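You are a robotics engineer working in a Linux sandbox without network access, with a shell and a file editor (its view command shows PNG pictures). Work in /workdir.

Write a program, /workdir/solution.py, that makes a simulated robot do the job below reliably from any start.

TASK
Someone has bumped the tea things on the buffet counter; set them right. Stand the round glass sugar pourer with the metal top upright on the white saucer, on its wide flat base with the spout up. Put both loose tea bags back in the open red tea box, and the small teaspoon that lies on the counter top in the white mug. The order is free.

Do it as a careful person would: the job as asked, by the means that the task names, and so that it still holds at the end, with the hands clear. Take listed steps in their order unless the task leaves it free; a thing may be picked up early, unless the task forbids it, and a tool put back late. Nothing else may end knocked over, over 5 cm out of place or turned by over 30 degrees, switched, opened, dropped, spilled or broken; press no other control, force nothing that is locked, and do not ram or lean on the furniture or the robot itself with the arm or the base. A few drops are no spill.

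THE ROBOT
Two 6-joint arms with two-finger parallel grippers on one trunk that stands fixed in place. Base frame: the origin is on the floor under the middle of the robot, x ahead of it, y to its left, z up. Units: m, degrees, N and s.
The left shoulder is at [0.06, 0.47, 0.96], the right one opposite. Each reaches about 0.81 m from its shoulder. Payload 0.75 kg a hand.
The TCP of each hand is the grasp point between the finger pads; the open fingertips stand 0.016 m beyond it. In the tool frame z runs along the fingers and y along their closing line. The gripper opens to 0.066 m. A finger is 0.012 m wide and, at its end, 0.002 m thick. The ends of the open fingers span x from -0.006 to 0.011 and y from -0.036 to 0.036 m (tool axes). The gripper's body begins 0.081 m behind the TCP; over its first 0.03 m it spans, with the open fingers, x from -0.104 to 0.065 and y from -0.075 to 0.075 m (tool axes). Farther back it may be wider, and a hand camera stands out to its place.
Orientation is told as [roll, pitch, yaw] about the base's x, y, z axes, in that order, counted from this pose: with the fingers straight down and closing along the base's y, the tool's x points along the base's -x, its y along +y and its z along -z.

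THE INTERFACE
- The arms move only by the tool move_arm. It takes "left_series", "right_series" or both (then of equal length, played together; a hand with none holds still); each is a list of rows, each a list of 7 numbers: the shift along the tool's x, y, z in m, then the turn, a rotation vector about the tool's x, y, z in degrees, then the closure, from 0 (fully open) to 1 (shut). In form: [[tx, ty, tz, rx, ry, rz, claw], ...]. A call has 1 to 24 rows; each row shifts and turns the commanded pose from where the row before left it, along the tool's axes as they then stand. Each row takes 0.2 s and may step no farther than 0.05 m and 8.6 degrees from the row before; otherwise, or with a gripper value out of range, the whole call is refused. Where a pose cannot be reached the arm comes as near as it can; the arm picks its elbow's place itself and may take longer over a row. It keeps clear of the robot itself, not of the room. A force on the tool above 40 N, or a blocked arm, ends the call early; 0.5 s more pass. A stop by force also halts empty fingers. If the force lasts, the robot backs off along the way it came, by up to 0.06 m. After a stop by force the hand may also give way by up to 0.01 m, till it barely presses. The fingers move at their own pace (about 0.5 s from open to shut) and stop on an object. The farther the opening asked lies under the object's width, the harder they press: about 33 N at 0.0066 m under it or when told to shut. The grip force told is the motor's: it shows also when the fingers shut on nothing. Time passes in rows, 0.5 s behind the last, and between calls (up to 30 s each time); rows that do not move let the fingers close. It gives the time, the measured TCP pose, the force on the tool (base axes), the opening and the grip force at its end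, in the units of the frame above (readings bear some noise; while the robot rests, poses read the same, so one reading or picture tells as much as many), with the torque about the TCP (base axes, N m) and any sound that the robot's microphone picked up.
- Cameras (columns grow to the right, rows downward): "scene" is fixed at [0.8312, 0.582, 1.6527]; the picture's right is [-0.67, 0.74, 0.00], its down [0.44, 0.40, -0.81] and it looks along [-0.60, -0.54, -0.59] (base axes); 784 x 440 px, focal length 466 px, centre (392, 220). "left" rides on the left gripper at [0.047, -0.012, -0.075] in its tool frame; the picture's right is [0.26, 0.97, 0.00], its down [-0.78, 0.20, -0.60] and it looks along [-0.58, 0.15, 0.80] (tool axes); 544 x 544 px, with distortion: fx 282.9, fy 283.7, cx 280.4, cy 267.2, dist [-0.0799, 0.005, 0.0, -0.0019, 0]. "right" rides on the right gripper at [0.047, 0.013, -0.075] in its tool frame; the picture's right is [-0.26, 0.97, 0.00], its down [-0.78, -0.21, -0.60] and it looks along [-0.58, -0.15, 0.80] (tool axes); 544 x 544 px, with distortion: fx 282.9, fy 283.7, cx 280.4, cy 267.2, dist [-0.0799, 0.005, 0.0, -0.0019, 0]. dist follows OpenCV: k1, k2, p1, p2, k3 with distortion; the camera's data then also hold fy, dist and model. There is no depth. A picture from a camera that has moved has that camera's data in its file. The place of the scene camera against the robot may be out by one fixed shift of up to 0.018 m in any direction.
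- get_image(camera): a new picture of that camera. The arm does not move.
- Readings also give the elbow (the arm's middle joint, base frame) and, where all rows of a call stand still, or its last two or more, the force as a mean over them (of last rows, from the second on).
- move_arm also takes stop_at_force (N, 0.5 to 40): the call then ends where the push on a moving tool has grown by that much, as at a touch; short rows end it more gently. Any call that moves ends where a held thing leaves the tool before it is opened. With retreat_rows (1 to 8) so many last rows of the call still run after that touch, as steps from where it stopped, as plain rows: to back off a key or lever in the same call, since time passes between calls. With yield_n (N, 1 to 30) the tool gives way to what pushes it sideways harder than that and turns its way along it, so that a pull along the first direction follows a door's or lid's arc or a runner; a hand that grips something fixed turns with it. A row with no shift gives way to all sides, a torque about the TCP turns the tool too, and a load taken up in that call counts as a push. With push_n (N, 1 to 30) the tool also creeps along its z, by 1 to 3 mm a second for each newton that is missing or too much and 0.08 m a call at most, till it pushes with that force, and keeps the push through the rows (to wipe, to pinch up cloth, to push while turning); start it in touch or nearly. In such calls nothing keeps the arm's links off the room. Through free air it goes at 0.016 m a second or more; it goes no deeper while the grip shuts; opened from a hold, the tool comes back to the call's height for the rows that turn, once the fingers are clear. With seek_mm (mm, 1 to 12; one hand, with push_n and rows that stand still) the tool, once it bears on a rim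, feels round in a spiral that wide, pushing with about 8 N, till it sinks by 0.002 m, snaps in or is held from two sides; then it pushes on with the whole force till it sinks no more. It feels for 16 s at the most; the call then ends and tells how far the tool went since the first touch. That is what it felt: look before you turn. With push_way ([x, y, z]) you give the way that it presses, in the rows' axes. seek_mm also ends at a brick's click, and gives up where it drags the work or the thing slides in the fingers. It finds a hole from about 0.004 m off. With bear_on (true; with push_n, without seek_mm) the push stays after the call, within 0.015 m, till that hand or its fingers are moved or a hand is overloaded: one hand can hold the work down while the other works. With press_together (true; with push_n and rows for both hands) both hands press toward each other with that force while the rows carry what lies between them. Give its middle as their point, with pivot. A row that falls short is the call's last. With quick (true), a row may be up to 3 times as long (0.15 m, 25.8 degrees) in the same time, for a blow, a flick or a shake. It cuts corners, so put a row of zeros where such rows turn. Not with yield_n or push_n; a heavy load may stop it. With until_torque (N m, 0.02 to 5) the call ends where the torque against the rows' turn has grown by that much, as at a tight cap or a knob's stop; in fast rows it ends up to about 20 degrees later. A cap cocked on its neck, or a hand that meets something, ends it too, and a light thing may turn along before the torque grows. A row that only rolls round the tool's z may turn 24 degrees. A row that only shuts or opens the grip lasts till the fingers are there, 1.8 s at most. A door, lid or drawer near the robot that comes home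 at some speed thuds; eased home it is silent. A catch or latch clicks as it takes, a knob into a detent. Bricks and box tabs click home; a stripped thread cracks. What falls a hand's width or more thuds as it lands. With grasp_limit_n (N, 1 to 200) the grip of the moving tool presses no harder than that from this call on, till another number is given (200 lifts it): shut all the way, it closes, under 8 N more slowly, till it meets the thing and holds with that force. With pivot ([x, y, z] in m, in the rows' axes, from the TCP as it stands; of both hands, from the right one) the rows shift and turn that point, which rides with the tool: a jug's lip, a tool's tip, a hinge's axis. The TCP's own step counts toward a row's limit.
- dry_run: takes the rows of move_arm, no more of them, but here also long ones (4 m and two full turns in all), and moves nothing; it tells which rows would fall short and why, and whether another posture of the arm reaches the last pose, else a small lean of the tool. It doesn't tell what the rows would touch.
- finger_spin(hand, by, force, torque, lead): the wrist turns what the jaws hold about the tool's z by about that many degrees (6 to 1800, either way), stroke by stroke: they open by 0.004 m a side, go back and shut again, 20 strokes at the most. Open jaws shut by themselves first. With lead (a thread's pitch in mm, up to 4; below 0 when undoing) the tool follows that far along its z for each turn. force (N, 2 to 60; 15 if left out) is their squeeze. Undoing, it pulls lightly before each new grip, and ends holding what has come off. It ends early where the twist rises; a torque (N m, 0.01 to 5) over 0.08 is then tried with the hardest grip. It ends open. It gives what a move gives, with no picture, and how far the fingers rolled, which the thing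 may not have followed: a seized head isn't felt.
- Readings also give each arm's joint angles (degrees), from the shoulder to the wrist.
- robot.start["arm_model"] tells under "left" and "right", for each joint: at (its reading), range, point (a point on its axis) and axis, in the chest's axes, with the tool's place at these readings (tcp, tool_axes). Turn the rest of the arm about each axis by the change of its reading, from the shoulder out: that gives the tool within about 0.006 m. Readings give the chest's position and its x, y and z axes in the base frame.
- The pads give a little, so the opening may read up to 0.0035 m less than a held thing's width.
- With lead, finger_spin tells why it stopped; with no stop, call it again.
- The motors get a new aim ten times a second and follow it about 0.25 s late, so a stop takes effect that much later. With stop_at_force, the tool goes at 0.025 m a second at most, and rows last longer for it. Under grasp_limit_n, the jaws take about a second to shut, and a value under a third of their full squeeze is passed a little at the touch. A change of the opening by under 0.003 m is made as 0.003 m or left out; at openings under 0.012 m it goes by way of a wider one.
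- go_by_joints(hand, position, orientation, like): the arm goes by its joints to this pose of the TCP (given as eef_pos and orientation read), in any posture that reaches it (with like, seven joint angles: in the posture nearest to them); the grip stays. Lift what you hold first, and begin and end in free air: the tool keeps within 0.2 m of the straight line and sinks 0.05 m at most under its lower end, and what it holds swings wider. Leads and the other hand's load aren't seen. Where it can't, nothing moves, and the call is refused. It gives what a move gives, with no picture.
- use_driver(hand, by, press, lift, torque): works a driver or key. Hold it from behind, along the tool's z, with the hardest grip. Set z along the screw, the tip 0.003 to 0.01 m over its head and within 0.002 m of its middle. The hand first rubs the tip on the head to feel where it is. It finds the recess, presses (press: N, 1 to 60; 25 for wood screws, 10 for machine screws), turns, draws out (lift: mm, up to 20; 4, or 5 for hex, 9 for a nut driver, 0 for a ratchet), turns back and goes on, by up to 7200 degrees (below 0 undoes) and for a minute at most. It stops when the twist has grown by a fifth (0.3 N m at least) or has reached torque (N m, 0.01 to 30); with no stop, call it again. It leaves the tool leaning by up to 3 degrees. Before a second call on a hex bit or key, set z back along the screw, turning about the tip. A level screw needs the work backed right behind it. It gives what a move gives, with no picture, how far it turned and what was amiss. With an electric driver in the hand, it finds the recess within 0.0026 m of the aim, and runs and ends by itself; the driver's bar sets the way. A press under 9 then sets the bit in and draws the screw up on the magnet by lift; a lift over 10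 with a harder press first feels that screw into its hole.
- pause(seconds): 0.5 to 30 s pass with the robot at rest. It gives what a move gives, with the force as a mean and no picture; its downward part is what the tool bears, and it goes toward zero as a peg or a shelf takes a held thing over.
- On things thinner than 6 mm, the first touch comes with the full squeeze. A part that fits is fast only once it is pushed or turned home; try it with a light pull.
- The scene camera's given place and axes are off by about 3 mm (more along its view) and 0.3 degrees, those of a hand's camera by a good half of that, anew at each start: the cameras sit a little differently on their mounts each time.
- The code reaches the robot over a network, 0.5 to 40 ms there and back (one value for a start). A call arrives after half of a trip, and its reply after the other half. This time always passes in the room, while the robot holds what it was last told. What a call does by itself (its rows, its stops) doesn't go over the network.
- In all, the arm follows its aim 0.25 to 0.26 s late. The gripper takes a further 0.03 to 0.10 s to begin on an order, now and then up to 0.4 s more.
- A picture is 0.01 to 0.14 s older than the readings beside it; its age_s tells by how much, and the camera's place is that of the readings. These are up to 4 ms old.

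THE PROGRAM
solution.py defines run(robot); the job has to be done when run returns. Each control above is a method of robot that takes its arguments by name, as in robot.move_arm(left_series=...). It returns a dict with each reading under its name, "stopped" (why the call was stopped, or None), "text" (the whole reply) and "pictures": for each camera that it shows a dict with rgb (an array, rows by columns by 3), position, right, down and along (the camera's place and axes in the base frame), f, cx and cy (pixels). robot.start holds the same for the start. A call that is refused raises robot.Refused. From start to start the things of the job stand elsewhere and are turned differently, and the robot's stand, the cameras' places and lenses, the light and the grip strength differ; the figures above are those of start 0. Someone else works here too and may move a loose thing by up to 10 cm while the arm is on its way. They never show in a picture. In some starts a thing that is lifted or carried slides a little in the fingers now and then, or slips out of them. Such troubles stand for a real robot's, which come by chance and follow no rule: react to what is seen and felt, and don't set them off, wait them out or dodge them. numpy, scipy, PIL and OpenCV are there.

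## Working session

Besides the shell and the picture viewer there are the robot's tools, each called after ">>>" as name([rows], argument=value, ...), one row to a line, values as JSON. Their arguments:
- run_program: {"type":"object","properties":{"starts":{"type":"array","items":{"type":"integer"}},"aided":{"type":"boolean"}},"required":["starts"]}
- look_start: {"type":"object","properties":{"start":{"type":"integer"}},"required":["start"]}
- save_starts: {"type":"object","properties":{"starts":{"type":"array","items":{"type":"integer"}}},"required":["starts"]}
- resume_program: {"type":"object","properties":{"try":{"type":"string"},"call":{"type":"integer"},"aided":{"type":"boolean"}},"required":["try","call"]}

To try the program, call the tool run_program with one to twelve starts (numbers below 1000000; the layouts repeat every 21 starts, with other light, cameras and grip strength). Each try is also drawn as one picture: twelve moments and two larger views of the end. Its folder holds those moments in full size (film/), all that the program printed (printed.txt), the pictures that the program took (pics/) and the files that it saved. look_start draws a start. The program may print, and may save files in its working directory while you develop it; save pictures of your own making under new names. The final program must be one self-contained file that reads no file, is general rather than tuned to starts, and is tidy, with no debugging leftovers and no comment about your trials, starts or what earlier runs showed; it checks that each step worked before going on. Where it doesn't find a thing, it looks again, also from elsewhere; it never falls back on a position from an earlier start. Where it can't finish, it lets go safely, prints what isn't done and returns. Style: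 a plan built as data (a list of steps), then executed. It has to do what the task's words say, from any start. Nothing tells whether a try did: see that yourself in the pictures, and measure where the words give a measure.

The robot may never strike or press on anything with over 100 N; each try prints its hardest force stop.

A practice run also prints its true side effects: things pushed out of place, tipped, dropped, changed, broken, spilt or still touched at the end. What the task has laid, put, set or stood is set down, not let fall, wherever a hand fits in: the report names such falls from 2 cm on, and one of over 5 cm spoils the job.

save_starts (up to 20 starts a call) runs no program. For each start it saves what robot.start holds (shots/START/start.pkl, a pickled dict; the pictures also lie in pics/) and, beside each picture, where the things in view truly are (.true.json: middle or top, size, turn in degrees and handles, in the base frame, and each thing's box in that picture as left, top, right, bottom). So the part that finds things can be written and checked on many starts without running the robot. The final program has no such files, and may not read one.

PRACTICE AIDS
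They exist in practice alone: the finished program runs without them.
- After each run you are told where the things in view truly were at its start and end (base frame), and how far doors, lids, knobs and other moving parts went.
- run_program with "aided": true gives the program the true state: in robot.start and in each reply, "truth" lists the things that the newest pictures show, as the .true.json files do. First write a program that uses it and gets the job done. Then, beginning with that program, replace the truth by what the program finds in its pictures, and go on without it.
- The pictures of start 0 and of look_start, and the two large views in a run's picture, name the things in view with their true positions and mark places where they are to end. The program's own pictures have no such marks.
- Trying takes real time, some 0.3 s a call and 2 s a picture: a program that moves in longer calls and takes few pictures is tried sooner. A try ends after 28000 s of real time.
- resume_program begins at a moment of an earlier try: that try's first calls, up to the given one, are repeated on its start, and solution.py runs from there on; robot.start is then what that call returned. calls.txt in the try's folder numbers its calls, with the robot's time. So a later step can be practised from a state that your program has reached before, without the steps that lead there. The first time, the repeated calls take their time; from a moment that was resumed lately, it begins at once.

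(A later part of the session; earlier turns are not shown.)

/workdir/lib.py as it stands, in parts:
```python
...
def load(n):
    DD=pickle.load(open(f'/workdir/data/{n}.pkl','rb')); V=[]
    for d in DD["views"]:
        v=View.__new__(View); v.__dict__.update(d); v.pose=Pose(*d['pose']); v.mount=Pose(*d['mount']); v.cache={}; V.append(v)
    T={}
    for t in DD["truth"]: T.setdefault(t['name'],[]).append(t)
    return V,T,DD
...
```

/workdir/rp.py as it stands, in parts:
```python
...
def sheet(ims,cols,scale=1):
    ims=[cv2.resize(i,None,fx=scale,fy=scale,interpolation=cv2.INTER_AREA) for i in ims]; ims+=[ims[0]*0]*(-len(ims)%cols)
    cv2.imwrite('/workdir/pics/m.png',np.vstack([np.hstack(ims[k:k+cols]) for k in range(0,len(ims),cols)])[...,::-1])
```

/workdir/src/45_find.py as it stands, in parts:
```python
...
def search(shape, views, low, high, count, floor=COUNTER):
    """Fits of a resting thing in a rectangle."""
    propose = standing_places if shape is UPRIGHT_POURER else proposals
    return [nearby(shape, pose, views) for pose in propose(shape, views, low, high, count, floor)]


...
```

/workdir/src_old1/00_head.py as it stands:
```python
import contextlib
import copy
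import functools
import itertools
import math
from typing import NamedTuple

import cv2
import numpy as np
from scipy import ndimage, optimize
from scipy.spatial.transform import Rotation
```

```bash
cd /workdir && cat > n.sh <<'E'
#!/bin/bash
# n.sh 022 1070 from to
sed -n "/$3/,/$4/p" /workdir/runs/$1_start$2/notes.txt | grep -v "TEXT" | sed 's/the commanded pose is now.*//; s/(the readings are.*//; s/array//; s/  */ /g' | cut -c1-150
E
chmod +x n.sh; cat > im.py <<'E'
"""im.py RUN from to [scale]: sheet of the recorded pictures"""
import sys,glob,cv2,numpy as np,re
run,a,b=sys.argv[1],int(sys.argv[2]),int(sys.argv[3]); sc=float(sys.argv[4]) if len(sys.argv)>4 else .6
F=sorted((int(re.search(r'im_(\d+)_',f)[1]),f) for f in glob.glob(f'/workdir/runs/{run}/im_*')); ims=[]
for c,f in F:
    if a<=c<=b:
        im=cv2.resize(cv2.imdecode(np.fromfile(f,np.uint8),1),(int(544*sc),)*2,interpolation=cv2.INTER_AREA); cv2.putText(im,str(c),(5,22),0,.7,(0,255,0),2); ims.append(im)
cols=min(len(ims),int(1700/544/sc)); ims+=[ims[0]*0]*(-len(ims)%cols)
cv2.imwrite('/workdir/pics/m.png',np.vstack([np.hstack(ims[k:k+cols]) for k in range(0,len(ims),cols)])[...,::-1])
E
python3 im.py 022_start1070 125 147 .7
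```

```text
(no output)
```

View /workdir/pics/m.png

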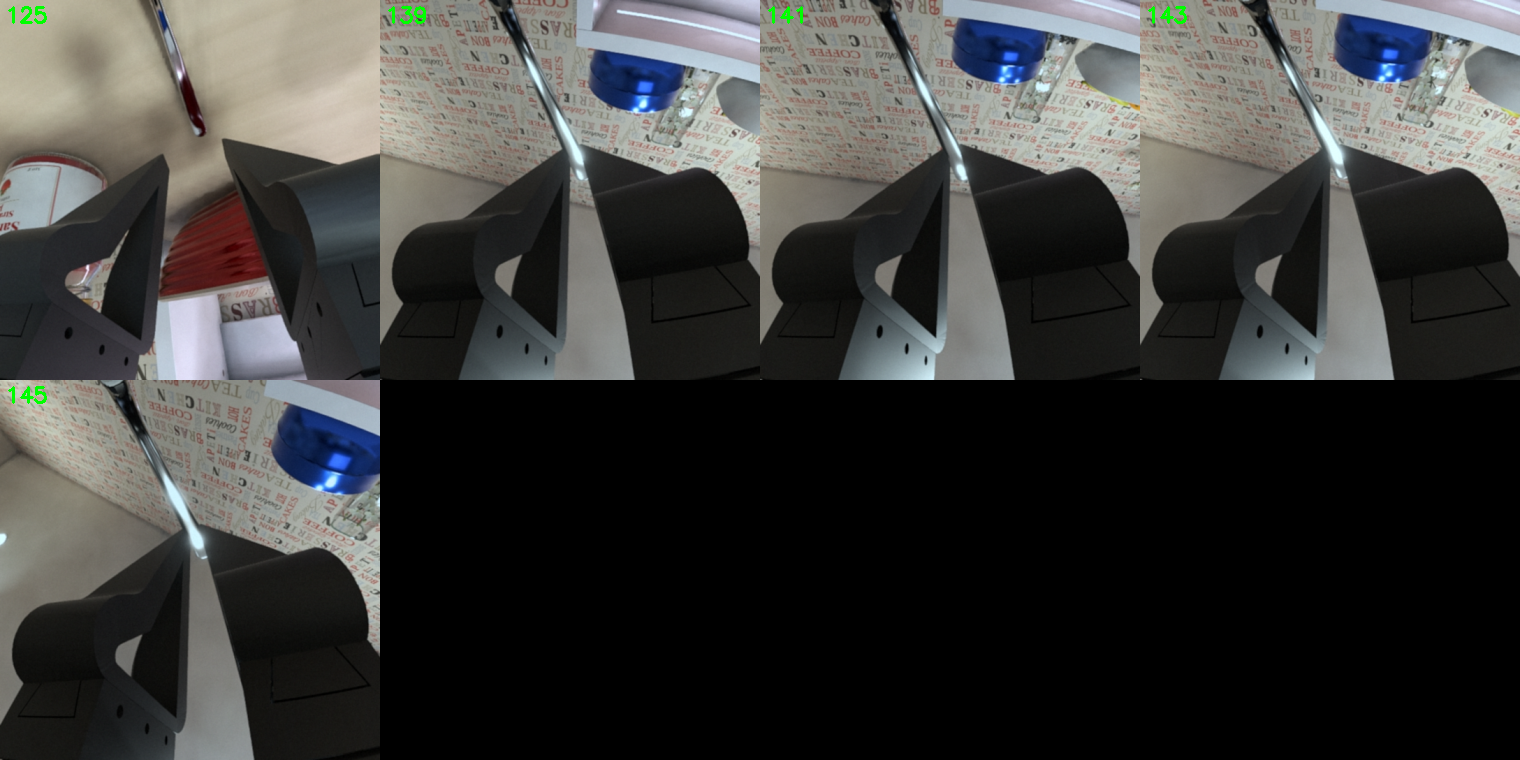

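```bash
cd /workdir && ./n.sh 022 1059 "^put the teaspoon in the mug 136" FAULT; ./n.sh 022 1059 "^put the teaspoon in the mug 257" after;  echo; ./n.sh 022 1064 "^put the teaspoon in the mug 82" "^put the teaspoon in the mug 325" | grep -v "find \(tea box\|first\|second\|mug\)"
```

```text
put the teaspoon in the mug 136
 plan right SpoonToMug 6.1 [ -0.04 3.111 5.604 0.023 180. ] 0
 MOVED teaspoon [ -9. -67. 0.] call 136
 find teaspoon 0 
 find teaspoon 1.69 (([ 0.428, -0.209, 0.9 ]), -173) [0.0679 3.1438]
 plan right SpoonToMug 20.7 [ -0.045 -10.327 13.704 0.016 180. ] 0
 plan left SpoonToMug 353.6 [ 0.015 49.147 13.998 0.016 180. ] 0
 find teaspoon 2.31 (([ 0.427, -0.21 , 0.9 ]), -171) [0.0011 1.2467]
 confirm teaspoon 0.2285 [0.0015 3.3644]
 down [2. 0.7 2. ] [23.2 15.7 1.6] 50
 STOPPED call 149 stopped in row 1 (right hand): the force on the tool passed its limit at 40 N 
 shut 0.0 25.7 [1.7 0.4 4.2]
 plan right SpoonToMug 21.6 [ -0.045 -10.592 13.957 0.017 180. ] 0
 plan left SpoonToMug 364.2 [ 0.015 49.071 13.982 0.016 180. ] 0
 find teaspoon 2.38 (([ 0.431, -0.22 , 0.9 ]), -172) [0.0103 0.2692]
 plan right SpoonToMug 38.7 [ -0.045 -13.339 9.748 0.016 0. ] 0
 plan left SpoonToMug 413.3 [ 0.015 49.886 13.982 0.019 180. ] 0
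 find teaspoon 1.91 (([ 0.429, -0.222, 0.9 ]), -171) [0.0029 0.8415]
 confirm teaspoon 0.2503 [0.0034 0.3847]
 down [-0.5 1.7 0.9] [18.3 12.7 16.7] 54
 shut 0.002 33.2 [-0.3 2. 4.1]
 plan right SpoonToMug 38.5 [ -0.038 -14.553 4.173 0.03 0. ] 0
 plan left SpoonToMug 422.1 [ 0.015 48.448 13.994 0.016 180. ] 0
 find teaspoon 1.88 (([ 0.432, -0.217, 0.9 ]), -173) [0.0061 2.1496]
 confirm teaspoon 0.2355 [0.0042 0.5947]
 down [0.1 0.5 0.8] [15.1 9.5 17.4] 56
 shut 0.0012 32.7 [-0.4 3.8 0. ]
FAULT the fingers do not catch the teaspoon
put the teaspoon in the mug 257
 plan right SpoonToMug 24.7 [ -0.019 -12.658 13.994 0.016 0. ] 0
 plan left SpoonToMug 230.1 [ 0.015 49.811 13.967 0.029 180. ] 0
 find teaspoon 1.86 (([ 0.428, -0.206, 0.9 ]), 165) [0.0027 0.6976]
 confirm teaspoon 0.2742 [0.0043 1.03 ]
 down [0.5 1.9 3.7] [23.3 15.3 0.8] 58
 shut 0.0016 33.4 [ 1.4 0. -0.5]
 plan right SpoonToMug 36.7 [ 0.009 47.895 2.34 0.016 180. ] 0
 plan left SpoonToMug 228.6 [ 0.015 49.642 13.941 0.03 180. ] 0
 find teaspoon 1.44 (([ 0.438, -0.199, 0.9 ]), 141) [ 0.0117 23.9337]
 plan right SpoonToMug 19.4 [ -0.016 27.705 13.326 0.017 180. ] 0
 plan left SpoonToMug 62.5 [ 0.015 49.996 12.507 0.027 180. ] 0
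 find teaspoon 2.41 (([ 0.437, -0.2 , 0.9 ]), 139) [0.0006 2.0048]
 confirm teaspoon 0.2523 [0.0021 4.1972]
 down [0.4 0.3 0.6] [16.2 15.1 0.1] 75
 shut 0.006 32.5 [ 0.1 -0.5 -0.6]
 lifted true-expected [-4. -1. 7.] tilt 18 op 0.006
 release 15.7 [ 0.009 0.007 0.011 147.914 -24.926 -9.238] el 105
 find mug 2.09 (([ 0.43, -0.27, 0.9 ]), -72) [0.0027 0. ]
 above true-expected [-10. 2. -1.] tilt 64 op 0.006
 confirm mug out of sight
 set [-0.4 0.4 20.4] 0.006 [-3.2 2.4 27.2]
 set true-expected [-10. 2. -1.] tilt 65 op 0.006
 check view [-0.28 0.24 0.93] 0.18 1.0
 find mug 2.85 (([ 0.429, -0.27 , 0.9 ]), -72) [0.0006 0. ]
 spoon in mug 0.5603
 after off target [ 7. -8. 65.] tilt 58 call 304

put the teaspoon in the mug 82
 plan right SpoonToMug 10.9 [ -0.031 12.67 13.497 0.03 180. ] 0
 plan left SpoonToMug 21.9 [ -0.027 34.496 13.215 0.024 180. ] 0
 find teaspoon 2.39 (([ 0.409, -0.098, 0.9 ]), 179) [0.0009 0.4285]
 confirm teaspoon 0.255 [0.0028 4.487 ]
 down [-0.6 1.5 1.1] [ 4.4 5.6 -3.5] 56
 shut 0.0066 28.7 [ 0.2 0.3 -0.9]
 escape [-0.0087 0.0055 0.0019] 4.5348 5.7458
 lifted true-expected [2. 8. 7.] tilt 73 op 0.0014
TROUBLE the teaspoon has slipped out 94
FAULT the teaspoon has slipped out
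 find saucer 2.76 (([0.443, 0.026, 0.9 ]), 0) [0.0004 0. ]
 find sugar pourer 2.05 (([ 0.543, -0.047, 0.931]), 91) [0.0003 0.2825]
 spoon in mug 0.097
 spoon in mug 0.1531
 find teaspoon 1.35 (([ 0.406, -0.052, 0.9 ]), 147) 
put the teaspoon in the mug 132
 plan right SpoonToMug 10.4 [ -0.045 18.311 -6.775 0.016 180. ] 0
 plan left SpoonToMug 24.9 [ -0.045 32.083 -1.331 0.017 180. ] 0
 find teaspoon 2.41 (([ 0.408, -0.053, 0.9 ]), 147) [0.0023 0.0148]
 confirm teaspoon 0.2682 [0.0012 1.7871]
 down [ 0.1 -0.1 1.1] [5. 5.3 8.5] 66
 shut 0.0018 29.3 [ 0. -0.1 1.6]
 plan right SpoonToMug 10.1 [ -0.045 19.777 -5.889 0.016 180. ] 0
 plan left SpoonToMug 22.6 [ -0.044 32.01 -1.99 0.017 180. ] 0
 find teaspoon 2.6 (([ 0.405, -0.062, 0.9 ]), 159) [ 0.0096 11.9189]
 plan right SpoonToMug 11.2 [ -0.045 13.682 3.939 0.017 180. ] 0
 plan left SpoonToMug 31.5 [ 0.008 39.462 -5.816 0.016 180. ] 0
 find teaspoon 2.67 (([ 0.404, -0.063, 0.9 ]), 162) [0.002 2.3872]
 confirm teaspoon 0.4068 [0.0015 5.8728]
 down [-0.4 0.4 0.8] [ 8.2 10.9 11.8] 53
 shut 0.0072 29.0 [0.4 1.1 1.7]
 lifted true-expected [-3. 3. 3.] tilt 93 op 0.001
TROUBLE the teaspoon has slipped out 158
FAULT the teaspoon has slipped out
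 find saucer 2.79 (([0.443, 0.026, 0.9 ]), 0) [0.0003 0. ]
 find sugar pourer 2.11 (([ 0.543, -0.047, 0.931]), 91) [0.0005 0.3865]
 spoon in mug 0.1273
 find teaspoon 1.49 (([ 0.398, -0.082, 0.9 ]), -168) 
stand the sugar pourer on the saucer 196
 plan right PourerToSaucer 39.0 [ 0.043 -21.79 -28.236 0.003 -24.455 0. ] 0
 plan left PourerToSaucer 23.0 [ 0.043 59.842 3.606 0.008 8.791 180. ] 0
 plan right PourerToSaucer 39.0 [ 0.043 -21.79 -28.236 0.003 -24.455 0. ] 1
 plan left PourerToSaucer 23.0 [ 0.043 59.842 3.606 0.008 8.791 180. ] 1
 find sugar pourer 1.98 (([ 0.543, -0.035, 0.931]), 92) [0.0122 1.5018]
 plan right PourerToSaucer 41.9 [ 0.043 -22.46 -31.097 0.003 -4.183 0. ] 0
 plan left PourerToSaucer 27.7 [ 0.043 39.343 -7.192 0.003 -40.356 180. ] 0
 find sugar pourer 1.73 (([ 0.542, -0.036, 0.931]), 93) [0.0014 0.8046]
 confirm sugar pourer 0.2415 [0.0045 2.6926]
 down [0.1 0.5 0.4] [-3.2 2.4 5.4] 47
 shut 0.0541 5.7 [ 1. 1.3 -1.6]
 swing 4.6979 [ 0.028 -0.003 0.0063 -50.4736 29.8307] elbow [47, 45, 45, 45, 46, 46]
 lifted true-expected [ 1. 7. -23.] tilt 1 op 0.0531
 release 0.9 [-74.601 -47.477] el 82
 viewpoint 11.4422 [-0.015 -0.0211 0.0112 8.0306 2.7619 2.9997]
 STOPPED call 211 stopped in row 4 (left hand): the force on the tool passed its limit at 40 N 
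 STOPPED call 212 stopped in row 5 (left hand): the force on the tool passed its limit at 40 N 
 STOPPED call 213 stopped in row 5 (left hand): the force on the tool passed its limit at 40 N 
TROUBLE the left arm stopped: stopped in row 5 (left hand): the force on the tool passed its limit at 40 N 
 free place [0.5872 0.063 0.9675] [ 0.5395 -0.0297 0.9675] [0.1043 2.9338]
 STOPPED call 215 stopped in row 5 (left hand): the force on the tool passed its limit at 40 N 
 STOPPED call 216 stopped in row 6 (left hand): the force on the tool passed its limit at 40 N 
 set [ 1.9 -2.5 16.7] 0.0533 [15. -7.2 14. ]
 set true-expected [ -4. 17. -14.] tilt 7 op 0.0533
FAULT the left arm stopped: stopped in row 5 (left hand): the force on the tool passed its limit at 40 N 
 find saucer 2.78 (([0.437, 0.028, 0.9 ]), 0) [0.0057 0. ]
 find sugar pourer 2.18 (([0.579, 0.079, 0.968]), -2) [0.0181 0. ]
 spoon in mug 0.1377
 spoon in mug 0.1938
 find teaspoon 1.85 (([ 0.398, -0.082, 0.9 ]), -167) [0.001 0.2408]
stand the sugar pourer on the saucer 264
 plan left PourerToSaucer 1.7 [ 0.047 -44.978 0.517 0.013 -38.172 0. ] 0
 find sugar pourer 2.34 (([0.58 , 0.079, 0.968]), -2) [0.0004 0. ]
 confirm sugar pourer 0.3005 [0.0015 0. ]
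 down [ 0.1 0. -1.5] [ 5.8 -3.1 6.4] 62
 shut 0.0573 6.0 [ 0.3 -0.6 -4.5]
 swing 0.8595 [ 0.008 -0.0082 -0.0055 -43.5594 -0.6541] elbow [62, 61, 60, 58, 57, 55]
 STOPPED call 278 stopped in row 4 (left hand): the held thing left the tool; 
TROUBLE the left arm stopped: stopped in row 4 (left hand): the held thing left the tool; 
 free place [0.5783 0.0643 0.9675] [0.5713 0.0738 0.9675] [0.0118 2.2726]
 set [ 2.4 -1.8 10.2] 0.0533 [ 16. -12.1 12.7]
 set true-expected [ 1. 5. -10.] tilt 0 op 0.0533
FAULT the left arm stopped: stopped in row 4 (left hand): the held thing left the tool; 
 find saucer 2.83 (([0.438, 0.028, 0.9 ]), 0) [0.0002 0. ]
 find sugar pourer 2.13 (([0.58 , 0.063, 0.967]), -2) [0.0022 0. ]
 spoon in mug 0.1831
 find teaspoon 2.0 (([ 0.399, -0.082, 0.9 ]), -168) [0.0012 0.2015]
put the teaspoon in the mug 325
```

```bash
cd /workdir && cat > rd.py <<'E'
"""rd.py RUN side from to: readings"""
from lib import *
log=pickle.load(open(f'runs/{sys.argv[1]}/log.pkl','rb')); s=sys.argv[2]
for i in range(int(sys.argv[3]),int(sys.argv[4])+1):
    n,k,r=log[i]
    if s+'_eef_pos' not in r: continue
    T=[(t['name'][:6],t['centre'],t.get('tilt')) for t in r.get('truth') or [] if t['name'] in sys.argv[5:]]
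    print(i,len(k.get(s+'_series',[])),'t%.0f'%r['time'],np.round(r[s+'_eef_pos'],3),np.delete(r[s+'_joint angles'],2).round().astype(int),np.round(r[s+'_contact_force']).astype(int),r[s+'_gripper_width'],'STOP' if r['stopped'] else '',*T)
E
python3 rd.py 022_start1064 left 205 220 "sugar pourer" saucer;  for d in runs/02[12]_*; do echo $(basename $d); sed -n '/^stand/,$p' $d/notes.txt | grep -E "op 0.05|swing|shut 0.05|set .* 0.05" | sed 's/true-expected//; s/elbow.*//; s/  */ /g' | tr '\n' '|'; echo; done; python3 im.py 022_start1064 196 203
```

```text
205 2 t546 [0.538 0.014 0.932] [ 37  48  48  26  56 -63] [-4  2  3] 0.0541  ('sugar ', [0.546, -0.042, 0.93], 93) ('saucer', [0.445, 0.03, 0.913], 6)
206 2 t547 [0.538 0.014 0.932] [ 37  48  48  27  56 -63] [-4  2  2] 0.0541  ('sugar ', [0.546, -0.042, 0.93], 93) ('saucer', [0.445, 0.03, 0.913], 6)
207 24 t554 [ 0.535 -0.018  1.03 ] [ 42  40  47  15  47 -25] [ 15 -14  -4] 0.0533  ('sugar ', [0.556, -0.045, 0.973], 34) ('saucer', [0.443, 0.03, 0.91], 0)
208 5 t556 [ 0.536 -0.022  1.041] [ 44  39  47  11  45 -19] [ -3   3 -13] 0.0534  ('sugar ', [0.546, -0.028, 0.971], 8) ('saucer', [0.443, 0.03, 0.91], 0)
209 5 t557 [ 0.536 -0.022  1.041] [ 44  39  47  11  46 -19] [ -2   2 -14] 0.0533  ('sugar ', [0.542, -0.021, 0.97], 1) ('saucer', [0.443, 0.03, 0.91], 0)
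210 2 t558 [ 0.536 -0.022  1.041] [ 44  39  47  11  46 -19] [  2   0 -12] 0.0531  ('sugar ', [0.542, -0.021, 0.97], 1) ('saucer', [0.443, 0.03, 0.91], 0)
211 12 t560 [ 0.529 -0.019  1.047] [ 44  38  49  11  46 -20] [-23  23 -14] 0.0531 STOP ('sugar ', [0.537, -0.021, 0.976], 2) ('saucer', [0.439, 0.032, 0.91], 0)
212 13 t561 [ 0.531 -0.019  1.054] [ 44  38  48  11  46 -19] [-21  19 -12] 0.0531 STOP ('sugar ', [0.54, -0.021, 0.983], 3) ('saucer', [0.439, 0.032, 0.91], 0)
213 13 t563 [ 0.531 -0.02   1.058] [ 44  37  48  11  45 -19] [-23  20 -12] 0.0531 STOP ('sugar ', [0.541, -0.022, 0.988], 4) ('saucer', [0.439, 0.032, 0.91], 0)
214 2 t564 [ 0.533 -0.02   1.06 ] [ 44  37  48  11  45 -19] [ 2 -2  0] 0.0533  ('sugar ', [0.543, -0.022, 0.989], 4) ('saucer', [0.439, 0.032, 0.91], 0)
215 24 t566 [ 0.532 -0.018  1.069] [ 44  36  48  11  45 -20] [-4  3 -5] 0.0533 STOP ('sugar ', [0.543, -0.02, 0.999], 4) ('saucer', [0.439, 0.032, 0.91], 0)
216 24 t567 [ 0.531 -0.017  1.078] [ 44  36  48  11  45 -19] [ 6 -7  2] 0.0533 STOP ('sugar ', [0.541, -0.019, 1.007], 4) ('saucer', [0.439, 0.032, 0.91], 0)
217 24 t573 [0.581 0.074 1.044] [ 31  34  57  27  47 -41] [-15   8  -7] 0.0533  ('sugar ', [0.585, 0.079, 0.975], 7) ('saucer', [0.439, 0.032, 0.91], 0)
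218 2 t574 [0.581 0.074 1.044] [ 31  34  57  27  47 -41] [-15   9  -7] 0.0533  ('sugar ', [0.585, 0.079, 0.975], 7) ('saucer', [0.439, 0.032, 0.91], 0)
219 2 t574 [0.582 0.072 1.046] [ 32  34  57  27  46 -41] [-14   9  -7] 0.0533  ('sugar ', [0.587, 0.078, 0.977], 6) ('saucer', [0.439, 0.032, 0.91], 0)
220 2 t575 [0.582 0.072 1.047] [ 32  34  56  27  46 -41] [-21  12 -10] 0.0533  ('sugar ', [0.586, 0.077, 0.977], 6) ('saucer', [0.439, 0.032, 0.91], 0)
021_start42
 shut 0.0542 6.3 [ 0.4 -0.6 0.9]| swing 0.7543 [ 0.0228 -0.0009 -0.0042 -30.0038 -5.4322] | lifted [ 7. 5. -7.] tilt 6 op 0.0532| above [ 7. 3. -6.] tilt 4 op 0.0532| set [-0.1 1.3 6.4] 0.0532 [14.6 21.3 7.6]| set [ 6. 2. -6.] tilt 3 op 0.0532|
021_start45
 shut 0.0535 7.1 [ 0.2 0.2 -0.8]| swing 2.7717 [ 0.0295 -0.0172 -0.0056 -40.0764 -21.8912] | lifted [-6. 2. -3.] tilt 7 op 0.0532| above [-8. 1. -3.] tilt 7 op 0.0532| set [-0.5 -0.3 5.5] 0.0532 [19.1 21.1 4.6]| set [-8. 1. -3.] tilt 6 op 0.0532|
021_start56
 shut 0.058 6.0 [ 0.2 0.3 -2.5]| swing 3.343 [ 0.0308 -0.0066 0.0031 -55.7891 25.0724] | shut 0.0539 4.9 [ 0.7 -0.9 -2.6]| swing 0.8384 [ 0.008 -0.0024 -0.0092 -40.0042 -2.2807] | lifted [ 2. 4. -0.] tilt 2 op 0.0536| above [ 2. 4. -0.] tilt 2 op 0.0536| set [ 0.3 -0.8 0.4] 0.0539 [20. 27.5 0. ]| set [2. 4. 0.] tilt 1 op 0.0539|
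021_start58
 shut 0.054 5.8 [ 1.5 -1.3 -1.3]| swing 2.0896 [ 0.0298 -0.0131 -0.0179 -41.0667 -24.0003] | shut 0.0536 7.1 [ 0.5 -0.2 -0.4]| swing 0.6385 [ 0.008 -0.0107 -0.0044 35.0054 -1.0208] | lifted [ 2. -5. 0.] tilt 4 op 0.0532| above [ 3. -3. 0.] tilt 2 op 0.0532| above [ 3. -4. -6.] tilt 2 op 0.0532| set [1.9 0.3 6.4] 0.0532 [15.3 23. 6. ]| set [ 1. -4. -7.] tilt 1 op 0.0532|
022_start1055
 shut 0.0541 6.7 [0.6 1.8 0.2]| swing 1.8868 [ 0.0144 -0.0271 -0.0043 -44.2793 -22.4949] | lifted [ 3. 11. -12.] tilt 2 op 0.053| above [ 0. 8. -13.] tilt 0 op 0.053| set [0.9 2.5 9.4] 0.0534 [ 8.9 3.9 11.3]| set [ -0. 5. -10.] tilt 0 op 0.0534|
022_start1058
 shut 0.0543 5.8 [ 7.6 -5.3 -2.1]| swing 2.0558 [ 0.0382 -0.0319 0.0052 -30.1682 -6.4657] | lifted [-1. -8. -8.] tilt 13 op 0.0532| above [ 3. -6. -8.] tilt 14 op 0.0532| set [1.7 3.9 9.9] 0.0535 [ 9.2 5.8 12.5]| set [ 2. -9. -4.] tilt 16 op 0.0535|
022_start1059
 shut 0.0545 6.9 [-0.5 -0.3 -0.7]| swing 2.2816 [ 0.0168 -0.0301 -0.0003 -47.2893 -41.2875] | lifted [ -1. -5. -13.] tilt 2 op 0.0532| above [ 0. -5. -12.] tilt 1 op 0.0532| set [ 1.3 1.8 10.8] 0.0533 [-3.2 -4.3 3.4]| set [ -1. -7. -12.] tilt 0 op 0.0533|
022_start1064
 shut 0.0541 5.7 [ 1. 1.3 -1.6]| swing 4.6979 [ 0.028 -0.003 0.0063 -50.4736 29.8307] | lifted [ 1. 7. -23.] tilt 1 op 0.0531| set [ 1.9 -2.5 16.7] 0.0533 [15. -7.2 14. ]| set [ -4. 17. -14.] tilt 7 op 0.0533| shut 0.0573 6.0 [ 0.3 -0.6 -4.5]| swing 0.8595 [ 0.008 -0.0082 -0.0055 -43.5594 -0.6541] | set [ 2.4 -1.8 10.2] 0.0533 [ 16. -12.1 12.7]| set [ 1. 5. -10.] tilt 0 op 0.0533| shut 0.0538 7.4 [-0.6 0.5 1. ]| swing 0.8614 [ 0.0081 -0.009 0.0044 -45.0737 -0.4995] | lifted [ 1. 5. -0.] tilt 4 op 0.0536| above [1. 5. 1.] tilt 5 op 0.0534| set [0. 0.3 3. ] 0.0538 [ 2.1 -2.9 4.2]| set [2. 5. 0.] tilt 5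 op 0.0538|
022_start1067
 shut 0.0543 4.9 [ 2. 1.2 -1.2]| swing 2.9808 [ 0.0241 -0.0345 -0.011 -54.9329 -39.7887] | lifted [-5. -6. -8.] tilt 1 op 0.0532| above [ -2. -6. -13.] tilt 1 op 0.0532| set [ 0.7 -0.9 12.3] 0.0532 [21.2 19.4 2.6]| set [ -2. -7. -13.] tilt 1 op 0.0532|
022_start1070
 shut 0.0545 6.4 [0.9 1.2 0. ]| swing 4.5148 [ 0.0367 -0.0277 -0.0268 50.0272 -42.7341] | lifted [ 3. 6. -8.] tilt 2 op 0.0532| above [-1. 8. -8.] tilt 7 op 0.0532| set [0.1 3.2 9.4] 0.0532 [9.5 6.4 6.2]| set [-1. 5. -8.] tilt 5 op 0.0532|
```

View /workdir/pics/m.png

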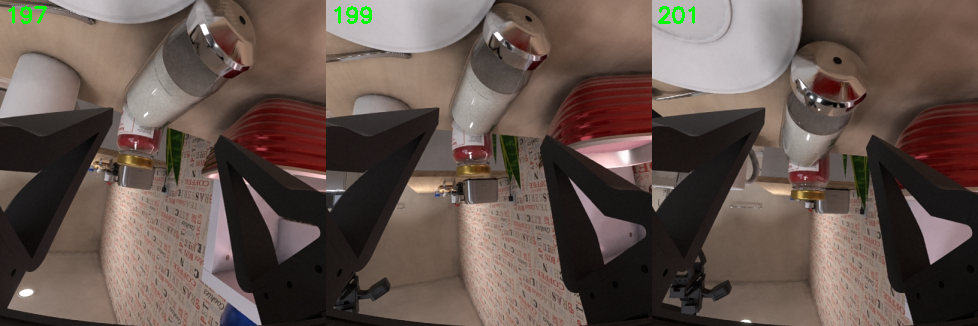

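```bash
cd /workdir && wc -l src/*.py && cat src/00_head.py src/60_job.py
```

```text
   13 src/00_head.py
  117 src/10_kin.py
  203 src/20_cal.py
  210 src/30_arm.py
  138 src/40_shapes.py
  137 src/45_find.py
  127 src/50_room.py
   99 src/55_plan.py
  318 src/57_ways.py
  116 src/58_world.py
  339 src/60_job.py
 1817 total
import contextlib
import copy
import functools
import itertools
import math
import operator
from typing import NamedTuple

import cv2
import numpy as np
from scipy import ndimage, optimize
from scipy.spatial.transform import Rotation

# ---------------------------------------------------------------- the job

class Goal(NamedTuple):
    """What a step is to bring about, and how that is seen."""
    target: str
    reached: callable       # World's test, given the thing, the target and some views
    sights: np.ndarray      # the points to look at for it, in the target's frame
    slope: float            # how steeply to look down at them


class Step(NamedTuple):
    text: str
    thing: str
    ways: tuple
    goal: Goal


IN_BOX = Goal("tea box", World.bag_is_in, np.r_[elements(rectangle(0.064, 0.025, BOX_HEIGHT), 0.025)[0],
                                                elements(rectangle(0.1, 0.07, 0), 0.05)[0]], 90)
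IN_MUG = Goal("mug", World.spoon_is_in, np.r_[ring(0.05, 0.13, 10), ring(0.02, 0.02, 10)], 90)
ON_SAUCER = Goal("saucer", World.pourer_is_on, np.r_[ring(0.06, 0.02, 10), ring(0.03, 0.14, 10)], 45)

PLAN = [
    Step("put the first tea bag in the tea box", "first tea bag", (BagToBox, BagToBoxByItsEnds), IN_BOX),
    Step("put the second tea bag in the tea box", "second tea bag", (BagToBox, BagToBoxByItsEnds), IN_BOX),
    Step("put the teaspoon in the mug", "teaspoon", (SpoonToMug,), IN_MUG),
    Step("stand the sugar pourer on the saucer", "sugar pourer", (PourerToSaucer,), ON_SAUCER),
]
# Places of the right hand for the survey, with its lean and roll; the left hand's are their mirror image.
SURVEY = (((0.42, -0.38, 1.15), 40, -150), ((0.50, -0.20, 1.15), 25, -150), ((0.38, -0.12, 1.15), 20, -70),
          ((0.32, -0.16, 1.15), 5, 30), ((0.25, -0.18, 1.16), 50, 130), ((0.40, 0.0, 1.18), 45, 150),
          ((0.50, -0.20, 1.15), 30, 150))
TRIES = 5           # for each step
FAULTS = (Trouble, ValueError, cv2.error)


class Job:
    def __init__(self, robot):
        self.arms = {side: Arm(robot, side) for side in ("left", "right")}
        self.calibration = Calibration({side: arm.chain for side, arm in self.arms.items()})
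        self.calibrated = False
        self.world = World()

    # ---- looking

    def look(self, arm, load=None):
        view = arm.look(load)
        view.pose = self.calibration.camera(view)[0]
        return view

    def look_round(self, variation):
        """Pictures of the whole counter from both hands."""
        views = []
        for arm, mirror in ((self.arms["left"], -1), (self.arms["right"], 1)):
            arm.synchronise()
            arm.set_opening(FULL_OPENING)
            for place, lean, roll in SURVEY:
                place = np.add(place, np.multiply(variation, (0.02, -0.04, 0.01))) * [1, mirror, 1]
                goal = arm.chain.solve(arm.leaning(place, lean, roll * mirror * (1 - 0.15 * variation)))
                arm.follow(np.linspace(arm.joints, goal, 11)[1:], still=3)
                views.append(self.look(arm))
            arm.follow(np.linspace(arm.joints, arm.home + arm.offsets, 11)[1:])
        return views

    def calibrate(self, views):
        """Learn the arms' errors from the pictures: by their features first, then also by the things in them."""
        for view in views:
            self.calibration.add(view)
        matches = self.calibration.solve()
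        note('matches',matches)  #dbg
        if min(matches.values()) < 60:
            raise Trouble("the hand cameras' pictures do not match")
        for _ in range(2):
            found = [thing for thing in self.world.things.values() if thing.shape is not SPOON
                     and self.world.find(thing, views, None if thing.pose is None else 0.01)]
            marks = [landmark(thing.shape, thing.pose, views) for thing in found]
            self.calibration.landmarks = [mark for mark in marks if len(mark[1]) > 1]
            self.calibration.solve()
        for side, arm in self.arms.items():
            arm.offsets = self.calibration.joint_offsets(side)
            note(side,arm.offsets,self.calibration.errors[side][6:9]*1000)  #dbg
        self.calibrated = True

    def survey(self, variation):
        """Look over the counter: where the things are, and whether what was done still holds."""
        self.park()
        views = self.look_round(variation)
        try:
            if not self.calibrated:
                self.calibrate(views)
            self.world.update(views)
        finally:
            for view in views:
                view.cache.clear()

    def look_at(self, arm, space, points, near, load=None, **options):
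        goal = viewpoint(arm, space, points, near, load, **options)
        arm.follow(*route(arm, space, goal, load), still=3, speed=1 if load is None else 0.6)
        return self.look(arm, load)

    def locate(self, arm, space, thing, near, load=None, **options):
        """Have a fresh look at a thing, and at its surroundings if it isn't there; tells whether it has stayed."""
        before = thing.pose
        views = [self.look_at(arm, space, thing.outline(), near, load, **options)]
        shifts = list(ring(0.07, 0.0, 3)[:3])
        while not self.world.find(thing, views, 0.12):
            if not shifts:
                thing.doubts.append(before.p)
                raise Trouble(f"the {thing.name} is not where it was")
            shift = shifts.pop()
            points = before.p + shift + ring(0.07, thing.shape.level, 16)
            views.append(self.look_at(arm, space, points, near.moved(shift + 0.04 * UP), load, **options))
        distance, angle = thing.pose.gap(before)
        return distance < 0.008 and angle < 6

    def confirm(self, arm, thing, load=None):
        """Whether a thing is still in its place, as far as the hand sees it from where it is."""
        view = self.look(arm, load)
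        if view.sees(view.project(thing.outline())).mean() < 0.18:
            note('  confirm',thing.name,'out of sight')  #dbg
            return True
        find = nearby(thing.shape, thing.pose, [view], 0.002)
        note('  confirm',thing.name,find.score,np.array(find.pose.gap(thing.pose)))  #dbg
        return find.score > thing.shape.enough * 0.65 and find.pose.gap(thing.pose)[0] < 0.005

    def check(self, step, arm):
        """Whether a step has worked, by a look at its target and, in doubt, another from elsewhere."""
        thing, target = self.world.things[step.thing], self.world.things[step.goal.target]
        space, sights = self.world.space(), target.pose.apply(step.goal.sights)
        arm.set_opening(FULL_OPENING)
        for near in (arm.tool, arm.leaning(arm.tool.p, 20, np.clip(arm.joints[5], -140, 140))):
            view = self.look_at(arm, space, sights, near, freedom=(50, 75, 50), slope=step.goal.slope)
            note('  check view',unit(view.pose.p-sights.mean(0)).round(2),round(np.linalg.norm(view.pose.p-sights.mean(0)),2),view.sees(view.project(sights)).mean())  #dbg
            if step.goal.reached(self.world, thing, target, [view]):
                return True
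        return False

    # ---- moving a thing

    def choose(self, step, *without):
        """The cheapest transfer for a step, if need be as if some other things were gone."""
        thing, target = self.world.things[step.thing], self.world.things[step.goal.target]
        for missing in (thing, target):
            if missing.pose is None:
                raise Trouble(f"the {missing.name} is not to be seen")
        space, middle, transfers = self.world.space(thing, *without), (thing.pose.p + target.pose.p) / 2, []
        arms = sorted(self.arms.values(), key=lambda arm: np.linalg.norm(middle - arm.chain.shoulder))
        for arm, way in itertools.product(arms, step.ways):
            transfers.append(way(arm, thing, target, REGRIP + 6 * len(thing.faults)).plan(space))
            note(' plan',arm.side,way.__name__,round(transfers[-1].cost,1),np.array(transfers[-1].grip).round(3),len(without))  #dbg
            if transfers[-1].cost < EASY:
                break
        return min(transfers, key=lambda transfer: transfer.cost)

    def bring(self, arm, space, goal, load=None):
        arm.follow(*route(arm, space, arm.chain.solve(goal), load), speed=0.7 if load is None else 0.5, still=2)
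        arm.settle(goal, 0.0025)

    def approach(self, transfer):
        """Bring the open hand over a thing; tells whether that is still there to be taken as planned."""
        arm, thing, space = transfer.arm, transfer.thing, self.world.space(transfer.thing)
        for wary in (True, False):
            arm.set_opening(FULL_OPENING)
            if not self.locate(arm, space, thing, transfer.grip_pose(0.06)):
                return False
            arm.set_opening(transfer.grips(*transfer.grip)[1])
            self.bring(arm, space, transfer.grip_pose(transfer.hover))
            if not wary or self.confirm(arm, thing):
                return True

    def take(self, transfer, deeper):
        """Go down to a thing, grip it and lift it; tells whether the fingers caught it."""
        arm, thing, height = transfer.arm, transfer.thing, transfer.clearance - deeper
        arm.go_through(transfer.grip_pose(0.012), speed=0.25)
        arm.settle(transfer.grip_pose(0.012))
        arm.go_through(transfer.grip_pose(height), speed=0.12)
        note('  down',((arm.tool.p-transfer.grip_pose().p)*1000).round(1),arm.force,int(arm.joints[2]))  #dbg
        if transfer.height() > 0.0055:
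            thing.bad_grips.append(transfer.grip_pose())
            raise Trouble(f"something holds the hand up over the {thing.name}")
        if transfer.height() > transfer.clearance + 0.0012:
            height -= transfer.height() - transfer.clearance - 0.0005
            arm.go_through(transfer.grip_pose(height), speed=0.1)
        transfer.close(height)
        note('  shut',arm.opening,arm.reply[arm.side+'_finger_force'],((arm.tool.p-transfer.grip_pose().p)*1000).round(1))  #dbg
        if not transfer.holding():
            self.let_go(transfer)
            return False
        transfer.lift(self.world.space(thing))
        spy('lifted',transfer)  #dbg
        transfer.feel()
        return True

    def set_down(self, transfer, release):
        """Lower the thing to a pose of the hand, let go and rise."""
        arm = transfer.arm
        transfer.prepare()
        arm.go_through(release.moved(-transfer.sink * UP), speed=0.2)
        note('  set',((arm.tool.p-release.p)*1000).round(1),arm.opening,arm.force)  #dbg
        spy('set',transfer,self.look(arm))  #dbg
        transfer.feel()
        transfer.thing.pose, transfer.hold = release @ transfer.hold, None
        arm.set_opening(transfer.let_go, still=4)
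        arm.rise(0.07)

    def deliver(self, transfer):
        arm, target, wary = transfer.arm, transfer.target, True
        for _ in range(4):
            space, load = self.world.space(transfer.thing), transfer.load()
            cost = transfer.plan_release(space)
            note('  release',round(cost,1),transfer.release.round(3),'el',int(arm.chain.solve(transfer.release_pose())[2]))  #dbg
            if cost > transfer.regrip + 1:
                raise Trouble(f"the {transfer.thing.name} needs another grip")
            if self.locate(arm, space, target, transfer.release_pose(transfer.entry), load, freedom=transfer.freedom):
                self.bring(arm, space, transfer.release_pose(transfer.entry), load)
                spy('above',transfer)  #dbg
                transfer.feel()
                if not wary or self.confirm(arm, target, load):
                    return self.set_down(transfer, transfer.release_pose())
                wary = False
        raise Trouble(f"the {target.name} does not stay in its place")

    def let_go(self, transfer):
        """Open the fingers and draw them back."""
        arm, transfer.hold = transfer.arm, None
        arm.set_opening(max(transfer.let_go, arm.opening), still=3)
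        arm.rise(0.05, way_in(arm.tool))

    def back_off(self, transfer):
        """Put down what the hand holds, on a free place or else right below it, and get clear."""
        arm = transfer.arm
        if transfer.rest is not None and transfer.hold is not None:
            transfer.thing.pose = None
            arm.shut(transfer.force)
        for _ in range(3):
            if transfer.rest is not None and transfer.holding():
                with contextlib.suppress(Trouble):
                    space = self.world.space(transfer.thing)
                    place = transfer.free_place(space)
                    note('  free place',(place@transfer.hold).p,transfer.rest.p,np.array((place@transfer.hold).gap(transfer.rest)))  #dbg
                    self.bring(arm, space, place.moved(0.03 * UP), transfer.load())
                    self.set_down(transfer, place)
        if transfer.rest is not None and transfer.holding():
            with contextlib.suppress(Trouble):
                arm.go_through(arm.tool.moved(UP * (COUNTER - arm.tool.apply(transfer.load())[:, 2].min())), speed=0.1)
        with contextlib.suppress(Trouble):
            self.let_go(transfer)

    def perform(self, step, transfer):
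        """Do a step, planning anew when its thing has been moved or missed."""
        thing, misses = transfer.thing, 0
        for _ in range(7):
            if transfer.cost > HOPELESS:
                raise Trouble(f"no hand gets at the {thing.name}")
            self.park(but=transfer.arm)
            try:
                if not self.approach(transfer):
                    transfer = self.choose(step)
                    continue
                if not self.take(transfer, 0.0015 * misses):
                    misses += 1
                    if misses == 3:
                        break
                    transfer = self.choose(step)
                    continue
                self.deliver(transfer)
            except FAULTS as fault:
                note('TROUBLE',fault,len(transfer.arm.robot.log))  #dbg
                lost_over_target = transfer.over_target()
                self.back_off(transfer)
                if not lost_over_target or thing.pose is not None:
                    raise
            thing.done = self.check(step, transfer.arm)
            spy('after',transfer)  #dbg
            if not thing.done:
                raise Trouble(f"the {thing.name} is not seen at the {step.goal.target}")
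            return
        thing.doubts.append(thing.pose.p)
        thing.bad_grips.append(transfer.grip_pose())
        raise Trouble(f"the fingers do not catch the {thing.name}")

    def park(self, but=None):
        for arm in self.arms.values():
            if arm is not but and np.abs(arm.reading - arm.home).max() > 10:
                home = arm.home + arm.offsets
                arm.follow(*([[home]] if self.world.corner is None else route(arm, self.world.space(), home)))

    # ---- the plan

    def pending(self):
        """The steps that are left; those that have failed again and again come last."""
        things = self.world.things
        steps = [step for step in PLAN if not things[step.thing].done and len(things[step.thing].faults) < TRIES]
        return sorted(steps, key=lambda step: len(things[step.thing].faults) // 2)

    def work(self, steps):
        """Do steps in their order, till one fails. A thing that the others hem in is taken after them."""
        put_off = set()
        while steps:
            step = steps.pop(0)
            note(step.text,len(self.arms['left'].robot.log))  #dbg
            others = [self.world.things[other.thing] for other in steps]
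            try:
                transfer = self.choose(step)
                if (others and step.thing not in put_off and transfer.cost > 2 * EASY
                        and self.choose(step, *others).cost < transfer.cost - 5):
                    put_off.add(step.thing)
                    steps.append(step)
                else:
                    self.perform(step, transfer)
            except FAULTS as fault:
                note('FAULT',fault)  #dbg
                if not isinstance(fault,Trouble): import traceback; note(traceback.format_exc())  #dbg
                return self.world.things[step.thing].faults.append(fault)


def run(robot):
    job = Job(robot)
    failed_surveys = []
    for count in range(TRIES * len(PLAN)):
        try:
            job.survey(count % 2)
        except FAULTS as fault:
            note('FAULT survey',fault)  #dbg
            if not isinstance(fault,Trouble): import traceback; note(traceback.format_exc())  #dbg
            failed_surveys.append(fault)
            if len(failed_surveys) < 3:
                continue
            break
        if not job.pending():
            break
        job.work(job.pending())
    with contextlib.suppress(*FAULTS):
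        job.park()
    for step in PLAN:
        thing = job.world.things[step.thing]
        if not thing.done:
            reasons = thing.faults or failed_surveys or ["it did not hold"]
            print(f"Not done: {step.text} ({reasons[-1]}).")
```

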